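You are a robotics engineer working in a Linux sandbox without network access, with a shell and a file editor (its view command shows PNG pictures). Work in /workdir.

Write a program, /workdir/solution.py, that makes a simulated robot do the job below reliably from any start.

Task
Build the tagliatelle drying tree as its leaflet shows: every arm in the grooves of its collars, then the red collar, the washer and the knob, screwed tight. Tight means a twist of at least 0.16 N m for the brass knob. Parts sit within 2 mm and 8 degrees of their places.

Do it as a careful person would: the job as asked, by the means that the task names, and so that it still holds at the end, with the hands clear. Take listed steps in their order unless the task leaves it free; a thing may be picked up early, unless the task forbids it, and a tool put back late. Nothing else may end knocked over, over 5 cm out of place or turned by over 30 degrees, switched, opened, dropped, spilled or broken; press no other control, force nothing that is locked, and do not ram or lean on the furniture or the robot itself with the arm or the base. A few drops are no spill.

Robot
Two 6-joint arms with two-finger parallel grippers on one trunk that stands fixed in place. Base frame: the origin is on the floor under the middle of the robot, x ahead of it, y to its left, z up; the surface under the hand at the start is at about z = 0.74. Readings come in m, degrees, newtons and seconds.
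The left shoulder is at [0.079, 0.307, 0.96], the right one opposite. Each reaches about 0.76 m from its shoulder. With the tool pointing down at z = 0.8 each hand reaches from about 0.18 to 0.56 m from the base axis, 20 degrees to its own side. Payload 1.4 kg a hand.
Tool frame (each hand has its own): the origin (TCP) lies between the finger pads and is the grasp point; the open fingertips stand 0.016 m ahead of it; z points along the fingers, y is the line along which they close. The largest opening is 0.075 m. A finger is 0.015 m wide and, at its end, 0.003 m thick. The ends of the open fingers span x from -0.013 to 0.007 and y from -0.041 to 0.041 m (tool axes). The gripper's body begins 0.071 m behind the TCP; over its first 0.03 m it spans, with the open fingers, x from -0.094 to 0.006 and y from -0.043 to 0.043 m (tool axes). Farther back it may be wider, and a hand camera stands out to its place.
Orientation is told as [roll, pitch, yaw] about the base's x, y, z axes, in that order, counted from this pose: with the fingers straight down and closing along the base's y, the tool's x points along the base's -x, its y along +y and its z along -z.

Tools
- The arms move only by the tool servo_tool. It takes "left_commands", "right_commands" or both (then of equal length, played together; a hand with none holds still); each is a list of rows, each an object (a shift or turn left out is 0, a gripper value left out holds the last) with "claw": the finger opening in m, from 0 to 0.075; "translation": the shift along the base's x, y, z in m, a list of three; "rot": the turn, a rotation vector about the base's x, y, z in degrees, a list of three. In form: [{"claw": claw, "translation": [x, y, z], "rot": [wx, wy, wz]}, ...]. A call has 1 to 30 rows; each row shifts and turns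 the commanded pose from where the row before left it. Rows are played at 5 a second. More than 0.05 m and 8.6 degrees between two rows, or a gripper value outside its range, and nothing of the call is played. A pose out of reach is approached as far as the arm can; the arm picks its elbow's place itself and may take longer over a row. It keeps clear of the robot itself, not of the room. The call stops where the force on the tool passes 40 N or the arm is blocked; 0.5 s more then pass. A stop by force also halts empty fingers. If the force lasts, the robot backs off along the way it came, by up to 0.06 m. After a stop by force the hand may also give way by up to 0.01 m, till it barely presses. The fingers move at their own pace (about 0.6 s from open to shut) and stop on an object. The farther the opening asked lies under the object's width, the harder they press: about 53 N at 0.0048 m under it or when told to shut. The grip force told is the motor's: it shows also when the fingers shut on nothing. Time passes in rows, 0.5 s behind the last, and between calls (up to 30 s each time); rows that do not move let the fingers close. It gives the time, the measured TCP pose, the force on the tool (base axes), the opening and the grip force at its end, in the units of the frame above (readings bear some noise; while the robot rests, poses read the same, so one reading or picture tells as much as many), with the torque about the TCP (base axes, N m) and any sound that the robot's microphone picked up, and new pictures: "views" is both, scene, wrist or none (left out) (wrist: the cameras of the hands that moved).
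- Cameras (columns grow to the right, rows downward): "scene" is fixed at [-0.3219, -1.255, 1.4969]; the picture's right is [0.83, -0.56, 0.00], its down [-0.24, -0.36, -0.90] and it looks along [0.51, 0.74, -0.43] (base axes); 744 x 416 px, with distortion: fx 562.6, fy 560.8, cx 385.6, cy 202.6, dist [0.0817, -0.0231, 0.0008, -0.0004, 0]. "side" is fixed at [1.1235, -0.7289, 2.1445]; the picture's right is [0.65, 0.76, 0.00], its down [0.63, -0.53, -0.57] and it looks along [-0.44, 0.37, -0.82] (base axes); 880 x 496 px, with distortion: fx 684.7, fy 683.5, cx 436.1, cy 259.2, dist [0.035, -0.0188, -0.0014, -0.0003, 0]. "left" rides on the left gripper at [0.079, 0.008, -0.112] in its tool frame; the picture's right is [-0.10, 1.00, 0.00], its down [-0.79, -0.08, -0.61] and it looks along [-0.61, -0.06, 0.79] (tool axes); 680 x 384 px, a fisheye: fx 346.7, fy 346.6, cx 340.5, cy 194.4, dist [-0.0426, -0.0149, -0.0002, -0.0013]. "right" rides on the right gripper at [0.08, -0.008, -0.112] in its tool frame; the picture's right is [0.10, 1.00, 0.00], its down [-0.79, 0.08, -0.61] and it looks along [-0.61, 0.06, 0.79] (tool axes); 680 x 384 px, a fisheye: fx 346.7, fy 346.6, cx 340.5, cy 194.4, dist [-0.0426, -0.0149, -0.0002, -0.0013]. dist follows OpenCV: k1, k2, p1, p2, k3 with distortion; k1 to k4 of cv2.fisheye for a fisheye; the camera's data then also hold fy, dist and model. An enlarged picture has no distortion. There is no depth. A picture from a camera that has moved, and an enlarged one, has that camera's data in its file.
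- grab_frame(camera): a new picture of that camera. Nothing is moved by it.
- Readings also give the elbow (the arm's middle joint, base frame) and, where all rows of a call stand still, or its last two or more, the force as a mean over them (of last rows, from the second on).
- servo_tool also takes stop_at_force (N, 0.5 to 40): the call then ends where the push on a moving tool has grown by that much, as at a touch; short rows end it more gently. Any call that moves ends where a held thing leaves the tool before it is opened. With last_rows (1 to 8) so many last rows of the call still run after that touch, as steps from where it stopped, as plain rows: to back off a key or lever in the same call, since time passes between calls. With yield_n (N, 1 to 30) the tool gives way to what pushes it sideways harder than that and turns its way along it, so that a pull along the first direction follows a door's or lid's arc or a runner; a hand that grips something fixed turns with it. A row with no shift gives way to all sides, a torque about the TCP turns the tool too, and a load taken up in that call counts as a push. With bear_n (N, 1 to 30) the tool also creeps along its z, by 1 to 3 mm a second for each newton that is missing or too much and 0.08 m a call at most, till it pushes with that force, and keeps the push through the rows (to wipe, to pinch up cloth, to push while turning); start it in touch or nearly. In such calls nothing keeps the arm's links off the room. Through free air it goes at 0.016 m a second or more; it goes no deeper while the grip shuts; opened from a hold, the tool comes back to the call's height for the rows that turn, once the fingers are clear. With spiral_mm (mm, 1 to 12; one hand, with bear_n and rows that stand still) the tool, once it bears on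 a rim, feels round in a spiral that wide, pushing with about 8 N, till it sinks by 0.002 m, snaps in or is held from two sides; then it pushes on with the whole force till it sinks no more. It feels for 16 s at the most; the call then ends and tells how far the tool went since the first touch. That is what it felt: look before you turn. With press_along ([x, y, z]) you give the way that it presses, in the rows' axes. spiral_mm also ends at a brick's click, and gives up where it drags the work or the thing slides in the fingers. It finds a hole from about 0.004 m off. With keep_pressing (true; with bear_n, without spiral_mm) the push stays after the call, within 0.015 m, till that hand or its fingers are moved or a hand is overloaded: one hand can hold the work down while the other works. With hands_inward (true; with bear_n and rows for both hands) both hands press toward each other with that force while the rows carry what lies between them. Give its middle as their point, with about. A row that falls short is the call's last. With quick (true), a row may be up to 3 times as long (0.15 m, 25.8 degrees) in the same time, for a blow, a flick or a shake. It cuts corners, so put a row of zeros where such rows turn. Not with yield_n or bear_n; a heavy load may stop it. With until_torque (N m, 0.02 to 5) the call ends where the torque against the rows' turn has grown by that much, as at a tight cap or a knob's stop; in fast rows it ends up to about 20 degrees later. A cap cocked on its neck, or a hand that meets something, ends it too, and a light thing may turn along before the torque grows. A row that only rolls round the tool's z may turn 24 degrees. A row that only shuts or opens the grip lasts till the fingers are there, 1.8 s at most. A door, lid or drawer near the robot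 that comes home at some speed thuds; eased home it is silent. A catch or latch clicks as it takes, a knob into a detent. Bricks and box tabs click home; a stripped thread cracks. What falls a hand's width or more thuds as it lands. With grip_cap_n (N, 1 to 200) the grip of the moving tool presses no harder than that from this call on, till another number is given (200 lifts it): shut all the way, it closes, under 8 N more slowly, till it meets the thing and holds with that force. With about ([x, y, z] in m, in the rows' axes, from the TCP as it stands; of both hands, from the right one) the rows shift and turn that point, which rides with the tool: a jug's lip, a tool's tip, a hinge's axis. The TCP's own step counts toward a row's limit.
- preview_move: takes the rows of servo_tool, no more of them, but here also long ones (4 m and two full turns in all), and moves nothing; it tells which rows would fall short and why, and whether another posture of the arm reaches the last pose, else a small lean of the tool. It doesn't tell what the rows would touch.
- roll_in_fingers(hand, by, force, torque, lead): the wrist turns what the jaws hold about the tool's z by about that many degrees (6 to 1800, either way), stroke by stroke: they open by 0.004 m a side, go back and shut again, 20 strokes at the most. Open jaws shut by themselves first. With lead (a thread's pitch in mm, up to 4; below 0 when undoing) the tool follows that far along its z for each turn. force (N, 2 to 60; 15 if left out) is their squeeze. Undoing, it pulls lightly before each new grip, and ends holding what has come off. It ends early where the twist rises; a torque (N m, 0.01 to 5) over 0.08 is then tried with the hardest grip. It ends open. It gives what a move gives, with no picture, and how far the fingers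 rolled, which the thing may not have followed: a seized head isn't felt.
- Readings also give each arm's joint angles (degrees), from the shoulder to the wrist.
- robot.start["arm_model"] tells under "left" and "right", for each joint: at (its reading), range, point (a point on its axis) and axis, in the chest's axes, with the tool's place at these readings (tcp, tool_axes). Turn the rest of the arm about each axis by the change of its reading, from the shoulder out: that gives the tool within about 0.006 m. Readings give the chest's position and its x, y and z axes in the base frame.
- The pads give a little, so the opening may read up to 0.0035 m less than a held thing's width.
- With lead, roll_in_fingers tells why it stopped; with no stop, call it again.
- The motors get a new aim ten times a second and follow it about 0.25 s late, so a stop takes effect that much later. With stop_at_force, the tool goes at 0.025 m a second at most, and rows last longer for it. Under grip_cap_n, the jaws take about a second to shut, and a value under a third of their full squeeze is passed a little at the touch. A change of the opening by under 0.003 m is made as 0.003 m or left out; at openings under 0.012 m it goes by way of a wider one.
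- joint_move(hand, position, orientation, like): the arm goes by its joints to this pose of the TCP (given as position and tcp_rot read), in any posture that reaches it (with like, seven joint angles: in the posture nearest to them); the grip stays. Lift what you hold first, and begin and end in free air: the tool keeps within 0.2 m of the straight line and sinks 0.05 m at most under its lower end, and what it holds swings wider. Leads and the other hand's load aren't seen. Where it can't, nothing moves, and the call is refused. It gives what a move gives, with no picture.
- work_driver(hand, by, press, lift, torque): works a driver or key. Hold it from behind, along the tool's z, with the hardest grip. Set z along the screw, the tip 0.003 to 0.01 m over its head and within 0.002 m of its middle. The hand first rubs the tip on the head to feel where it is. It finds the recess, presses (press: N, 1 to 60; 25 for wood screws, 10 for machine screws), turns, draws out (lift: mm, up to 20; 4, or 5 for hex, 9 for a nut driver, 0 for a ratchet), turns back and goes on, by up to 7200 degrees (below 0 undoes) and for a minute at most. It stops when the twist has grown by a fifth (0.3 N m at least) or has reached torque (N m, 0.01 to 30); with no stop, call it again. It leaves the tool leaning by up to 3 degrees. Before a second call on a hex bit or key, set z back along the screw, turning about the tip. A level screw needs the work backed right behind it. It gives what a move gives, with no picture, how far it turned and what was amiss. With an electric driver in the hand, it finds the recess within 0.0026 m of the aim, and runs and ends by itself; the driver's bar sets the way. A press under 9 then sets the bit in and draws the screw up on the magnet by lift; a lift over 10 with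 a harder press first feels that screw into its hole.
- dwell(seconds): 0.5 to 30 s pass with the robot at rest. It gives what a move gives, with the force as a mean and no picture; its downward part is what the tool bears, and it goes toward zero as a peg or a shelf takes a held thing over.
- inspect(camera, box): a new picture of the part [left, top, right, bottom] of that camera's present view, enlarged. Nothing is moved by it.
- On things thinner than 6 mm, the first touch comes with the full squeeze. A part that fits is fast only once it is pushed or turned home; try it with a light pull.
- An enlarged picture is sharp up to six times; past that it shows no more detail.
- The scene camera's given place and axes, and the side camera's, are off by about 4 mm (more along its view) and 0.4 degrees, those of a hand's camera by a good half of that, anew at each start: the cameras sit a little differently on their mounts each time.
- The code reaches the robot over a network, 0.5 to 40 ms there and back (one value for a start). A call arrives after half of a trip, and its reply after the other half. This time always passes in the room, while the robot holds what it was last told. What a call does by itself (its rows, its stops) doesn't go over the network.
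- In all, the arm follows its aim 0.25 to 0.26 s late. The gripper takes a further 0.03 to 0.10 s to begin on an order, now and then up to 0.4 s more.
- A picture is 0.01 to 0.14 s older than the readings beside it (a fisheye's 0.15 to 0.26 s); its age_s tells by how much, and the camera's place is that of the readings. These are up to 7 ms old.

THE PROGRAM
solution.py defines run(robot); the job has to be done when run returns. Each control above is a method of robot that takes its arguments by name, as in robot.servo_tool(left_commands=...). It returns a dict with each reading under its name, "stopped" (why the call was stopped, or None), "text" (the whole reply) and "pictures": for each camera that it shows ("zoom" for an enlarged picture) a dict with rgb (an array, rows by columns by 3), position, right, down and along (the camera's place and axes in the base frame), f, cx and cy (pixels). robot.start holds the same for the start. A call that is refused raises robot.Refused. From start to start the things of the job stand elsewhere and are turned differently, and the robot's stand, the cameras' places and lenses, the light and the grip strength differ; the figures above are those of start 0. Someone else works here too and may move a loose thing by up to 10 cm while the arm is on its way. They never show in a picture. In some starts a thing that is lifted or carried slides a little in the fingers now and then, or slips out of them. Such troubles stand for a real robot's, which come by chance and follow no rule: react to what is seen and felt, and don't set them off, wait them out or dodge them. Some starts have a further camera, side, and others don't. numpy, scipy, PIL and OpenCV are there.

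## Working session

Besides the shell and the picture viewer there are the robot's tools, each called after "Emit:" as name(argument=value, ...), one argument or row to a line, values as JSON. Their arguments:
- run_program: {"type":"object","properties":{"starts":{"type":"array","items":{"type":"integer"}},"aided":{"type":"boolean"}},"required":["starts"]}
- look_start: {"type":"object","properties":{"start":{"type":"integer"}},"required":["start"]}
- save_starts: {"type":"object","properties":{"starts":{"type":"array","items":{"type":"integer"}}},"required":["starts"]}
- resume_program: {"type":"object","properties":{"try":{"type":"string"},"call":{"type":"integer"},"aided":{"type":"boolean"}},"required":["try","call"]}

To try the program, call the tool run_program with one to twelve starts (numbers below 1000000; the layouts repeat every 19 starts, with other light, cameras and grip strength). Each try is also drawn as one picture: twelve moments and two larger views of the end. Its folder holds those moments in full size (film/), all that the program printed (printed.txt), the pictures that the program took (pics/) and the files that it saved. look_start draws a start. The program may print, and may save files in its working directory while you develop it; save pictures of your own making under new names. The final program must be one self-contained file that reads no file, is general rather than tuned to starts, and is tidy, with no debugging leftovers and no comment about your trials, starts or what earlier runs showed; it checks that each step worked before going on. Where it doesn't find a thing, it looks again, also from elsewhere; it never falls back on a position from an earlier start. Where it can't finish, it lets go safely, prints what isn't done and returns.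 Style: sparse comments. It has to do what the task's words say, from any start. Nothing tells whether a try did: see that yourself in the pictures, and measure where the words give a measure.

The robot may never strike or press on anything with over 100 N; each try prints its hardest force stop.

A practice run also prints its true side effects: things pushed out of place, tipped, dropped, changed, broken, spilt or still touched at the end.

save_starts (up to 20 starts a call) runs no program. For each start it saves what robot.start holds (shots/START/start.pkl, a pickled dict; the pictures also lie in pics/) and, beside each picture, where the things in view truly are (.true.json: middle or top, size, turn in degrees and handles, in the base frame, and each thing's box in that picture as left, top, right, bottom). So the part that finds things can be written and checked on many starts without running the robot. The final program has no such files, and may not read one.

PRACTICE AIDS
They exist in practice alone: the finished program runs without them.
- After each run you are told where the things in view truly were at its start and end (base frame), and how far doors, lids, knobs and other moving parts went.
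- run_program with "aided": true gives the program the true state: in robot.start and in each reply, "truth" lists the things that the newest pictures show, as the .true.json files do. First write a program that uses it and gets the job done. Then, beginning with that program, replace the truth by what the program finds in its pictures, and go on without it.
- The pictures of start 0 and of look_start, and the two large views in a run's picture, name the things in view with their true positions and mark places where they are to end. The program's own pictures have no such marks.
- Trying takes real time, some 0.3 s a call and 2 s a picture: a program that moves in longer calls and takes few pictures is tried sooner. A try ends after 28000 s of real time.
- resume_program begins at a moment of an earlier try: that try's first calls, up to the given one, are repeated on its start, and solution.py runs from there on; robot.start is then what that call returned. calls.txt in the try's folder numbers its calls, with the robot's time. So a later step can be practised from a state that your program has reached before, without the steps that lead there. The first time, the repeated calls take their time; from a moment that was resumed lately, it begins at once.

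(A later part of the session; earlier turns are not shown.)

```bash
cd /workdir; ls; wc -l src/*.py; cat w/mk.sh; cat w/dev.py; cat w/x3.py
```

```text
__pycache__
pics
runs
shots
solution.py
src
src_old1
src_old2
src_old3
src_old4
src_old5
start0
w
  133 src/00_head.py
  160 src/10_shape.py
  196 src/20_view.py
  298 src/30_arm.py
  114 src/40_find.py
   83 src/45_spot.py
   84 src/50_tree.py
  245 src/60_job.py
  173 src/62_pick.py
  261 src/64_stack.py
  149 src/66_knob.py
   79 src/68_end.py
 1975 total
#!/bin/bash
cd /workdir; : > solution.py
for f in src/[0-8]*.py w/dev.py "$@"; do cat $f >> solution.py; printf '\n\n' >> solution.py; done
python3 -m py_compile solution.py
import pickle,time,os,traceback
np.set_printoptions(precision=2,suppress=True,linewidth=200)
class Spy:
    def __init__(s,robot): s.r=robot;s.start=robot.start;s.Refused=robot.Refused;s.n=0;s.last=robot.start;s.truth=robot.start.get('truth');s.log=[]
    def __getattr__(s,name):
        f=getattr(s.r,name)
        def g(**k):
            r=f(**k);s.n+=1
            if 'left_position' in r: s.last=r
            if r.get('truth'): s.truth=r['truth']
            s.log.append((s.n,name,k,{a:b for a,b in r.items() if a not in('pictures',)}))
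            if r.get('stopped'): say('  [stop',r['stopped'],']')
            for line in r['text'].split('\n'):
                if 'sound' in line or 'hear' in line or 'micro' in line: say('  [',line,']')
            return r
        return g
def draw(view,items,crop=None,size=680,others=()):
    im=view.rgb[:,:,::-1].copy(); pts=[]
    for shape,T in items: pts.append(view.contour(shape,T,others,500)[0])
    for p,col in zip(pts,[(255,255,0),(0,255,255),(255,0,255),(0,255,0)]*9):
        for x in p: cv2.circle(im,(int(x[0]*16),int(x[1]*16)),11,col,-1,cv2.LINE_AA,4)
    return im
SPY=[None];TREE=[]
def snap(name,view,items,others=()):
    os.makedirs('dbg',exist_ok=True);cv2.imwrite(f'dbg/{SPY[0].n:04d}_{name}.jpg',draw(view,items,others=others))
    os.makedirs('views',exist_ok=True);pickle.dump(dict(jpg=cv2.imencode('.jpg',view.rgb,[cv2.IMWRITE_JPEG_QUALITY,97,cv2.IMWRITE_JPEG_SAMPLING_FACTOR,cv2.IMWRITE_JPEG_SAMPLING_FACTOR_444])[1],focal=view.focal,centre=view.centre,camera=view.camera,tool=view.blockers[0][1],opening=view.opening,poses=[T for _,T in items],truth=SPY[0].truth,tree=TREE and dict(TREE[-1].__dict__)),open(f'views/{SPY[0].n:04d}_{name}.pkl','wb'))
def say(*a):
    with open('log.txt','a') as f: print(SPY[0].n,f"{SPY[0].last['time_s']:.0f}s",*a,file=f)
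def mmdeg(g): return np.r_[g[:3]*1e3,np.degrees(g[3:])].round(2)
def truth(name=None):
    return [(t['name'].split()[0],t['centre'],t['foot_top_z'][0],t['yaw'],t['tilt']) for t in SPY[0].truth or [] if name is None or name in t['name']]
def checkpoint(job,name):
    def strip(h):
        x={k:v for k,v in h.__dict__.items() if k not in('chain','lens','robot','other')};x['chain']=h.chain.__dict__;x['lens']={k:v for k,v in h.lens.items() if k!='rgb'}
        x['load']=h.load and (h.load[0].name,h.load[1]);return x
    d=dict(job.__dict__);d['left'],d['right']=strip(job.left),strip(job.right);d['tree']=job.tree.__dict__;del d['hands']
    d['things']=[(t.kind.name,t.T,t.merit) for t in job.things]
    pickle.dump((SPY[0].n,d),open(f'cp_{SPY[0].n}.pkl','wb'));say('checkpoint',name)
def restore(robot,path):
    n,d=pickle.load(open(path,'rb'));SPY[0].n=n;K={k.name:k for k in STEPS+[TRAY]}
    job=Job.__new__(Job);job.__dict__.update(d)
    for s in('left','right'):
        h=Hand.__new__(Hand);h.__dict__.update(d[s]);h.chain=Chain.__new__(Chain);h.chain.__dict__.update(d[s]['chain']);h.robot=robot
        h.load=h.load and (K[h.load[0]],h.load[1]);setattr(job,s,h)
    job.hands=job.left,job.right;job.left.other,job.right.other=job.right,job.left
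    job.tree=Tree.__new__(Tree);job.tree.__dict__.update(d['tree']);TREE.append(job.tree)
    job.things=[Thing(K[k],T,m) for k,T,m in d['things']]
    return job
def true_top(tree):
    t=[t for t in truth() if t[2]>.8 and t[0]!='marble'];f=truth('marble')
    if not t or not f: return ''
    t=max(t,key=lambda t:t[2]);return f"| TRUE {t[0]} above {(t[2]-tree.seat[2])*1e3:.0f} off ideal {wrap((t[3]-15*(t[0]=='grooved')-f[0][3]-30*(tree.level//2))*DEG)/DEG:.0f} tilt {t[4]}"
def knob_truth():
    t=[t for t in SPY[0].truth or [] if 'knob' in t['name']];f=truth('marble');r=truth('red')
    return (t and (t[0]['foot_top_z'][0],t[0]['yaw']),f and (f[0][1][:2],f[0][3]),r and r[0][3])
_run=run
def guarded(robot,f):
    robot=SPY[0]=Spy(robot)
    try: f(robot)
    except Exception: say(traceback.format_exc());print(traceback.format_exc()[-600:])
    finally: pickle.dump([(n,a,k,{x:y for x,y in r.items() if x!='text' or r.get('stopped')}) for n,a,k,r in robot.log],open('log.pkl','wb'))
def run(robot): guarded(robot,_run)
```

```bash
cd /workdir; cat src/00_head.py src/10_shape.py src/20_view.py
```

```text
"""Builds the tagliatelle drying tree.

Each arm is calibrated against the tree's foot with its own camera. Parts are
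located by fitting their shapes to picture edges, on the table, in the fingers
and on the rod. Lengths are in metres, angles in radians.
"""
from contextlib import suppress
from functools import lru_cache
from itertools import groupby, product

import cv2
import numpy as np
from scipy.spatial.transform import Rotation

MM = 1e-3
DEG = np.pi / 180
UP = np.array([0.0, 0.0, 1.0])
TABLE = 0.74

FOOT_RADIUS = 85 * MM
FIRST_SEAT = 118 * MM
ROD_TIP = 273 * MM
COLLAR_RADIUS = 21 * MM
GROOVE_WIDTH = 25 * MM
GROOVE_DEPTH = 3 * MM
TWIST = 30 * DEG
PITCH = 1.25 * MM
# Aims for one try after another at the rod's tip, along the hand's heading.
ASIDES = np.array([-0.3, -0.3, -1.5, 0.8, -2.6]) * MM
# Finger sections in mm: z, x on the camera's side, x on the far side, inner and outer face.
FINGER = [(-55, 6.3, -72.7, 5.0, 25.4), (-11.2, 5.8, -28.3, 0.6, 7.6), (15, 6.0, -6.4, 0.0, 2.75)]


class Setback(Exception):
    """A step did not work."""


class Missing(Setback):
    """A whole search has come to nothing."""


# ---------------------------------------------------------------- poses

def turn(vector):
    return Rotation.from_rotvec(vector).as_matrix()


def turn_of(matrix):
    return Rotation.from_matrix(matrix).as_rotvec()


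def pose(place=(0, 0, 0), axes=None):
    T = np.eye(4)
    T[:3, 3] = place
    if axes is not None:
        T[:3, :3] = axes
    return T


def upright(place, yaw=0.0):
    return pose(place, turn(UP * yaw))


def inverse(T):
    return pose(-T[:3, 3] @ T[:3, :3], T[:3, :3].T)


def apply(T, points):
    return np.asarray(points) @ T[:3, :3].T + T[:3, 3]


def nudged(T, step):
    """T shifted by step[:3] and turned by step[3:] about its own origin."""
    return pose(T[:3, 3] + step[:3], turn(step[3:]) @ T[:3, :3])


def shifted(T, shift):
    return pose(T[:3, 3] + shift, T[:3, :3])


def gap(A, B):
    """The step that takes B to A."""
    return np.r_[A[:3, 3] - B[:3, 3], turn_of(A[:3, :3] @ B[:3, :3].T)]


def lever(arm):
    """How a pose step at one point shows at a point that lies `arm` from it."""
    L = np.eye(6)
    L[:3, 3:] = np.cross(arm, np.eye(3))
    return L


def tool_axes(heading, lean):
    """Fingers leaning from straight down toward the heading, closing level."""
    return turn(UP * heading) @ turn([0, -lean, 0]) @ np.diag([-1.0, 1.0, -1.0])


def flat(angle):
    return np.array([np.cos(angle), np.sin(angle), 0.0])


def bearing(vector):
    return np.arctan2(vector[1], vector[0])


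def wrap(angle, period=np.pi):
    return (angle + period / 2) % period - period / 2


def yaw_of(T):
    return bearing(T[:3, 0])


def tilt_of(T):
    return np.arccos(np.clip(T[2, 2], -1, 1))


def heading_of(tool):
    return bearing(np.cross(tool[:3, 1], UP))


def backed_off(tool, back=15 * MM, up=35 * MM):
    return shifted(tool, UP * up - flat(heading_of(tool)) * back)


def length(v):
    return np.linalg.norm(v, axis=-1)


def unit(v):
    return v / (length(v)[..., None] + 1e-12)


# ---------------------------------------------------------------- shapes

def circle(radius, start=0.0, end=2 * np.pi, count=48):
    a = np.linspace(start, end, count, endpoint=end - start < 6)
    return radius * np.c_[np.cos(a), np.sin(a)]


class Shape:
    """Convex pieces, and the edges of theirs that can show in a picture."""

    def __init__(self):
        self.pieces = []
        self.edges = np.zeros((0, 4, 3))
        self.sharp = np.zeros(0, bool)

    def loft(self, rings, marked=None):
        a = np.asarray(rings, float)
        b = np.roll(a, -1, 1)
        side = unit(np.cross(b[:-1] - a[1:], b[1:] - a[:-1]))
        for k, faces in enumerate(side):
            normals = np.vstack([faces, UP, -UP])
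            self.pieces.append((normals, (normals @ a[k:k + 2].reshape(-1, 3).T).max(1)))
        faces = np.concatenate([[0 * a[0] - UP], side, [0 * a[0] + UP]])
        self.add_edges(a, b, faces[:-1], faces[1:], np.repeat(np.arange(len(a)) == marked, a.shape[1]))
        self.add_edges(a[:-1], a[1:], np.roll(side, 1, 1), side)
        return self

    def add_edges(self, a, b, n1, n2, sharp=False):
        new = np.stack(np.broadcast_arrays(a, b, n1, n2), -2).reshape(-1, 4, 3)
        crease = (new[:, 2] * new[:, 3]).sum(1) < 0.45
        self.edges = np.vstack([self.edges, new])
        self.sharp = np.r_[self.sharp, crease | sharp]

    def prism(self, outline, low, high):
        return self.loft([np.c_[outline, np.full(len(outline), z)] for z in (low, high)])

    def turned(self, profile, count=48):
        return self.loft([np.c_[circle(r * MM, count=count), np.full(count, z * MM)] for r, z in profile])

    def hole(self, radius, z, facing=1):
        ring = np.c_[circle(radius, count=24), np.full(24, z)]
        self.add_edges(ring, np.roll(ring, -1, 0), UP * facing, UP * facing, sharp=True)
        return self

    def shoulders(self, low, high, yaw):
        half = np.arccos(GROOVE_WIDTH / 2 / COLLAR_RADIUS)
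        for a in (yaw + np.pi / 2, yaw - np.pi / 2):
            self.prism(circle(COLLAR_RADIUS, a - half, a + half, 15), low, high)
        return self

    def hides(self, points, eye, grow):
        hidden = np.zeros(len(points), bool)
        for normals, offsets in self.pieces:
            along = (eye - points) @ normals.T
            t = (offsets + grow - points @ normals.T) / np.where(along == 0, 1e-12, along)
            enter = np.where(along < 0, t, 0).max(1)
            leave = np.where(along >= 0, t, 1).min(1)
            hidden |= np.maximum(enter, 0) < np.minimum(leave, 1)
        return hidden

    def distance(self, points):
        return min((points @ normals.T - offsets).max(1).min() for normals, offsets in self.pieces)

    def cloud(self, spacing=4 * MM):
        points = np.vstack([np.linspace(a, b, int(length(b - a) / spacing) + 2) for a, b, _, _ in self.edges])
        return points[np.unique(np.rint(points / spacing), axis=0, return_index=True)[1]]

    def join(self, other, T):
        for normals, offsets in other.pieces:
            normals = normals @ T[:3, :3].T
            self.pieces.append((normals, offsets + normals @ T[:3, 3]))
        edges = other.edges @ T[:3, :3].T
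        edges[:, :2] += T[:3, 3]
        self.edges, self.sharp = np.vstack([self.edges, edges]), np.r_[self.sharp, other.sharp]
        return self

    def outline(self, eye, count, in_view):
        """Visible edge points: places, directions, and outward normals (zero on creases)."""
        a, b, n1, n2 = self.edges.transpose(1, 0, 2)
        front1, front2 = ((eye - a) * n1).sum(1) > 0, ((eye - a) * n2).sum(1) > 0
        rim = front1 != front2
        seen = length(np.cross(unit(a - eye), unit(b - eye))) * (rim | front1 & self.sharp)
        total = np.cumsum(seen)
        at = (np.arange(8 * count) + 0.5) / (8 * count) * total[-1]
        k = np.searchsorted(total, at)
        points = b[k] + (a[k] - b[k]) * ((total[k] - at) / (seen[k] + 1e-12))[:, None]
        keep = np.flatnonzero(in_view(points))
        keep = keep[::len(keep) // count + 1]
        keep = keep[~self.hides(points[keep], eye, -0.1 * MM)]
        return points[keep], unit(b - a)[k][keep], ((n1 + n2) * rim[:, None])[k][keep]


def collar_shape(height, grooved):
    top = height - GROOVE_DEPTH * grooved
    shape = Shape().prism(circle(COLLAR_RADIUS), GROOVE_DEPTH, top).shoulders(0, GROOVE_DEPTH, 0)
    shape.hole(5.7 * MM, top)
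    return shape.shoulders(top, height, TWIST) if grooved else shape


def slab(long, wide, corner, height):
    def outline(inset, z):
        arcs = [circle(corner - inset, k * np.pi / 2, (k + 1) * np.pi / 2, 6) + np.multiply(side, middle)
                for k, side in enumerate([(1, 1), (-1, 1), (-1, -1), (1, -1)])]
        return np.c_[np.vstack(arcs), np.full(24, z)] * MM

    middle = [long / 2 - corner, wide / 2 - corner]
    return Shape().loft([outline(0.45, 0), outline(0, 0.7), outline(0, height - 0.7), outline(0.45, height)], marked=2)


def foot_shape(grooved):
    shape = Shape().turned([(84, 2), (85, 3), (85, 22.4), (84, 25), (81.5, 26)], 72)
    shape.turned([(30, 26), (30, 32), (19.5, 37.5), (14, 70), (16, 97.7), (21, 106), (21, FIRST_SEAT / MM)], 32)
    shape.turned([(4, FIRST_SEAT / MM), (4, 271), (2.8, 273)], 24)
    return shape.shoulders(FIRST_SEAT, FIRST_SEAT + GROOVE_DEPTH, 0) if grooved else shape


@lru_cache(50)
def gripper_shape(opening):
    shape = Shape()
    for side in (1, -1):
        shape.loft([(np.array([[near, inner, z], [near, outer, z], [far, outer, z], [far, inner, z]]) * MM
                     + [0, opening / 2, 0])[::side] * [1, side, 1] for z, near, far, inner, outer in FINGER])
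    shape.pieces.append((np.vstack([np.eye(3), -np.eye(3)]), np.array([9, 66, -54, 94, 66, 200]) * MM))
    return shape


class Kind:
    """A kind of part. Its origin is the middle of its underside; grip is where the TCP holds it.

    Each tint gives ranges of log brightness, red over green and green over blue against the table's.
    """

    def __init__(self, name, shape, size, rise, grip, squeeze, *tints):
        self.name, self.shape, self.squeeze, self.tints = name, shape, squeeze, tints
        self.long, self.width, self.height = np.multiply(size, MM)
        self.rise, self.grip = rise * MM, np.array([-grip[0], 0, grip[1]]) * MM
        self.cloud = shape.cloud()


WHITE = [(0.1, 2), (0.08, 0.24), (-0.24, -0.05)]
ARM = Kind("arm", slab(260, 24, 5.9, 8).hole(4.6 * MM, 8 * MM), (260, 24, 8), 5, (60, 11.5), 60,
           [(0.05, 1.2), (0.28, 0.44), (0.1, 0.32)])
COLLAR = Kind("collar", collar_shape(22 * MM, True), (42, 42, 22), 19, (3, 21), 25,
              [(-1.2, 0.4), (0.46, 0.72), (0.1, 0.36)])
RED = Kind("red collar", collar_shape(15 * MM, False), (42, 42, 15), 15, (3, 20), 25,
           [(-1.5, 0.5), (0.78, 1.5), (-0.2, 0.12)])
WASHER = Kind("washer", Shape().turned([(12, 0), (12, 1.7)], 72).hole(4.35 * MM, 1.7 * MM), (24, 24, 1.7), 1.7, (6.5, 11), 40,
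              [(-0.6, 2), *WHITE[1:]])
KNOB = Kind("knob", Shape().turned([(10, 0), (10, 7)]).turned(
    [(14.3, 7), (16.2, 7.8), (17, 9.7), (17, 20.5), (16.5, 21.8), (15.2, 22.3)]), (34, 34, 22.3), 22.3, (3, 23), 25,
    [(-1, 2), (0.12, 0.5), (0.3, 1.3)], [(0.5, 2), (0.1, 0.3), (0.02, 0.3)])
TRAY = Kind("tray", slab(240, 220, 10, 17), (240, 220, 17), 0, (0, 0), 0, WHITE)
TRAY.cloud = np.vstack([TRAY.cloud, slab(233, 213, 7, 17).cloud()])
STEPS = [ARM, COLLAR] * 5 + [ARM, RED, WASHER, KNOB]
FOOT, PLAIN_FOOT = foot_shape(True), foot_shape(False)
ARM_HOLE = Shape().hole(4.6 * MM, 8 * MM)
ROD = Shape().turned([(3.9, -60), (3.9, -2), (2.8, 0)], 24)
HAND_CLOUD = np.vstack([gripper_shape(0).cloud(8 * MM), [0.095, 0, -0.112], [0.08, 0.02, -0.112], [0.08, -0.02, -0.112],
                        apply(pose([-0.042, 0, -0.2]), slab(104, 132, 10, 146).cloud(15 * MM))])
FOOT_CLOUD = FOOT.cloud(7 * MM)
# ---------------------------------------------------------------- seeing

FINEST = 0.1 * MM
CONTRAST = np.array([[1 / 3, 2, 0], [1 / 3, -2, 1.5], [1 / 3, 0, -1.5]])


class View:
    """An enlarged hand-camera picture with the camera's pose."""

    def __init__(self, rgb, focal, centre, camera):
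        self.rgb, self.focal, self.centre, self.camera = rgb, focal, np.asarray(centre), camera
        self.size = np.array(rgb.shape[1::-1])
        smooth = cv2.GaussianBlur(rgb.astype(np.float32), (0, 0), 0.7) + 12
        self.tones = np.dstack([smooth, cv2.GaussianBlur(smooth, (0, 0), 4)])
        self.blockers = []

    @property
    def eye(self):
        return self.camera[:3, 3]

    def move_to(self, tool, mount):
        self.camera, self.blockers = tool @ mount, [(self.blockers[0][0], tool)]

    def pixels(self, points):
        p = (points - self.eye) @ self.camera[:3, :3]
        return p[..., :2] / np.maximum(p[..., 2:], 1e-3) * self.focal + self.centre

    def inside(self, pixels, margin=3):
        return ((pixels > margin) & (pixels < self.size - margin)).all(-1)

    def sample(self, image, pixels):
        at = pixels.astype(np.float32)
        return cv2.remap(image, at[..., 0], at[..., 1], cv2.INTER_LINEAR, borderMode=cv2.BORDER_REPLICATE)

    def colours(self):
        """Log brightness about the picture's median, log red over green, log green over blue."""
        r, g, b = np.log(self.tones[..., :3] - 8).transpose(2, 0, 1)
        return g - np.median(g), r - g, g - b

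    def clear(self, points, others=(), grow=0.7 * MM):
        free = self.inside(self.pixels(points))
        for shape, T in [*self.blockers, *others]:
            back = inverse(T)
            free[free] = ~shape.hides(apply(back, points[free]), apply(back, self.eye), grow)
        return free

    def contour(self, shape, T, others=(), count=400):
        """Edge pixels of a shape at T, steps across the edges, and their motion in such steps per pose step."""
        in_view = lambda points: self.inside(self.pixels(apply(T, points)))
        points, tangents, outward = shape.outline(apply(inverse(T), self.eye), count, in_view)
        points = apply(T, points)
        keep = self.clear(points, others)
        points, tangents, outward = points[keep], tangents[keep] @ T[:3, :3].T, outward[keep] @ T[:3, :3].T
        at = self.pixels(points)
        normal = unit(self.pixels(points + 1e-5 * tangents) - at)[:, ::-1] * [-1, 1]
        slope = np.stack([((self.pixels(points + 1e-6 * e) - at) * normal).sum(1) for e in np.eye(3)], 1) / 1e-6
        step = np.where((slope * outward).sum(1) < 0, -1, 1) * np.maximum(length(slope) * FINEST, 1)
        slope = slope / step[:, None]
        return at, normal * step[:, None], np.c_[slope, np.cross(points - T[:3, 3], slope)]

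    def edge_strength(self, at, normal, reach):
        steps = np.arange(-reach - 1, reach + 2)[None, :, None] * normal[:, None]
        side = normal[:, None, ::-1] * [-1, 1]
        strip = np.mean([self.sample(self.tones, at[:, None] + steps + k * side) for k in (-3, -1.5, 0, 1.5, 3)], 0)
        change = (strip[:, 2:, :3] - strip[:, :-2, :3]) / strip[:, 1:-1, 3:]
        return length(change @ CONTRAST) * self.inside(at[:, None] + steps[:, 1:-1], 1)


class Fit:
    """A pose with its information matrix; support is the share of the contour found in the picture."""

    def __init__(self, T, info=None, support=0.0, count=0):
        self.T, self.info, self.support, self.count = T, info, support, count


def spread(shift, tilt, yaw, height=None):
    """Pose covariance from deviations in mm and degrees."""
    return np.diag(np.square([shift * MM, shift * MM, (shift if height is None else height) * MM,
                              tilt * DEG, tilt * DEG, yaw * DEG]))


def along(ray, shift):
    """Pose covariance of a shift along a ray."""
    return np.pad(np.outer(ray, ray), (0, 3)) * shift ** 2


def edge_peaks(strength, keep=4):
    left, mid, right = strength[:, :-2], strength[:, 1:-1], strength[:, 2:]
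    peak = np.where((mid > left) & (mid >= right), mid, 0)
    fine = np.clip(0.5 * (right - left) / np.maximum(2 * mid - left - right, 1e-6), -0.5, 0.5)
    k = np.argsort(-peak, 1)[:, :keep]
    peak = np.take_along_axis(peak, k, 1)
    weight = peak ** 2 / (peak ** 2 + 0.07 ** 2) * np.sqrt(peak / (peak[:, :1] + 1e-6))
    return k + np.take_along_axis(fine, k, 1) - (mid.shape[1] - 1) / 2, weight


def search(view, shape, T, cov, others):
    """The pose within the spread cov whose contour lies best on edges."""
    at, normal, J = view.contour(shape, T, others, 250)
    if len(at) < 15:
        return T
    root = np.linalg.cholesky(cov)
    J = J @ root
    wide = np.percentile(length(J), 80)
    reach = int(np.clip(3 * wide, 6, 110))
    strength = view.edge_strength(at, normal, reach)
    strength = (strength ** 2 / (strength ** 2 + 0.15 ** 2)).astype(np.float32)
    rng = np.random.default_rng(0)
    tries = rng.normal(size=(4000, 6)) * 1.2
    stiff = J.T @ J / len(J)
    for blur in np.geomspace(np.clip(wide / 6, 1.5, 8), 1.2, 5):
        field = cv2.dilate(strength, np.ones((1, 2 * int(blur) + 1), np.uint8))
        field = cv2.GaussianBlur(field, (int(blur) * 4 + 1, 1), blur * 0.7)
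        k = np.clip(np.rint(tries @ J.T).astype(int) + reach, 0, 2 * reach)
        score = field[np.arange(len(J)), k].mean(1) - 0.004 * (tries ** 2).sum(1)
        best = tries[np.argsort(-score)[:40]]
        jitter = np.linalg.cholesky(np.linalg.inv(stiff / (0.6 * blur) ** 2 + 6 * np.eye(6)))
        tries = np.vstack([best, np.repeat(best, 30, 0) + rng.normal(size=(1200, 6)) @ jitter.T])
    return nudged(T, root @ best[0])


def fit(view, shape, guess, cov, others=(), start=None):
    """Locates a shape near a guessed pose."""
    T = search(view, shape, guess, cov, others) if start is None else start
    prior = np.linalg.inv(cov)
    for reach, widths in ((10, (4, 3, 2)), (6, (2, 1.5, 1.2)), (5, (1.2, 1, 1))):
        at, normal, J = view.contour(shape, T, others)
        if len(at) < 20:
            return Fit(guess, np.zeros((6, 6)))
        offsets, weights = edge_peaks(view.edge_strength(at, normal, reach))
        step, away = np.zeros(6), gap(T, guess)
        for width in np.repeat(widths, 2):
            miss = offsets - (J @ step)[:, None]
            like = weights * np.exp(-0.5 * (miss / width) ** 2)
            share = like / (like.sum(1, keepdims=True) + 0.25) * 0.3 / width ** 2
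            info = (J * share.sum(1)[:, None]).T @ J
            step += np.linalg.solve(info + prior, J.T @ (share * miss).sum(1) - prior @ (away + step))
        T = nudged(T, step)
    return Fit(T, info, (weights * np.exp(-0.5 * (miss / 1.5) ** 2)).max(1).mean(), len(at))


def fit_widely(view, shape, guess, cov, others=(), good=0.7, tries=10):
    """Like fit, from several beginnings until one is good."""
    best = fit(view, shape, guess, cov, others)
    draws = np.random.default_rng(1).multivariate_normal(np.zeros(6), cov, tries)
    for step in draws:
        if best.support > good:
            break
        T = fit(view, shape, nudged(guess, step), cov / 2, others).T
        other = fit(view, shape, guess, cov, others, search(view, shape, T, cov / 9, others))
        best = max(best, other, key=lambda f: f.support)
    return best


def fit_any_yaw(view, shape, guess, cov, others=(), step=2.5 * DEG):
    """Like fit, for a part whose turn about its axis is unknown."""
    T = fit(view, shape, guess, cov, others).T
    turns = [T @ upright([0, 0, 0], a) for a in np.arange(0, np.pi, step)]
    scores = []
    for S in turns:
        at, normal, _ = view.contour(shape, S, others, 500)
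        strength = view.edge_strength(at, normal, 3).max(1) if len(at) else np.zeros(1)
        scores.append((strength ** 2 / (strength ** 2 + 0.1 ** 2)).mean())
    scores = np.array(scores)
    peaks = np.flatnonzero((scores >= np.roll(scores, 1)) & (scores >= np.roll(scores, -1)))
    fits = [fit(view, shape, pose(guess[:3, 3], guess[:3, :3] @ T[:3, :3].T @ turns[k][:3, :3]), cov, others, turns[k])
            for k in peaks[np.argsort(-scores[peaks])[:3]]]
    return max(fits, key=lambda f: f.support)




def notch_turn(view, T, others):
    """The turn about its axis that puts a collar's notches where its lower rim differs from its side in colour."""
    angles = np.arange(0, 360, 1.5) * DEG
    outward = np.c_[np.cos(angles), np.sin(angles), 0 * angles]
    rim, side = (apply(T, outward * COLLAR_RADIUS + UP * z * MM) for z in (1.5, 5))
    facing = (outward @ T[:3, :3].T * unit(view.eye - rim))[:, :2].sum(1)
    weight = np.clip(facing - 0.15, 0, 0.4) * view.clear(rim, others, 0) * view.clear(side, others, 0)
    tones = np.log(view.sample(view.tones, view.pixels(np.array([rim, side])))[..., :3])
    contrast = length((tones[0] - tones[1]) @ CONTRAST)
    notched = np.abs(np.sin(angles - angles[:120, None])) < GROOVE_WIDTH / 2 / COLLAR_RADIUS
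    return angles[np.argmax(notched @ (weight * (contrast ** 2 / (contrast ** 2 + 0.3 ** 2) - 0.5)))]


def fit_part(view, kind, guess, cov, others=()):
    """Locates a part near a guessed pose, however it is turned about its axis."""
    seen = fit_widely(view, kind.shape, guess, cov, others, good=0.65, tries=4)
    if kind is RED:
        seen.T = seen.T @ upright([0, 0, 0], notch_turn(view, seen.T, others))
        seen = fit(view, kind.shape, seen.T, spread(0.5, 0.5, 0.3), others, seen.T)
    elif kind in (ARM, COLLAR):
        start = guess if kind is ARM else seen.T
        turned = fit_any_yaw(view, kind.shape, start, cov, others, (0.7 if kind is ARM else 2.5) * DEG)
        seen = turned if turned.support > seen.support + 0.015 else seen
    return seen
```

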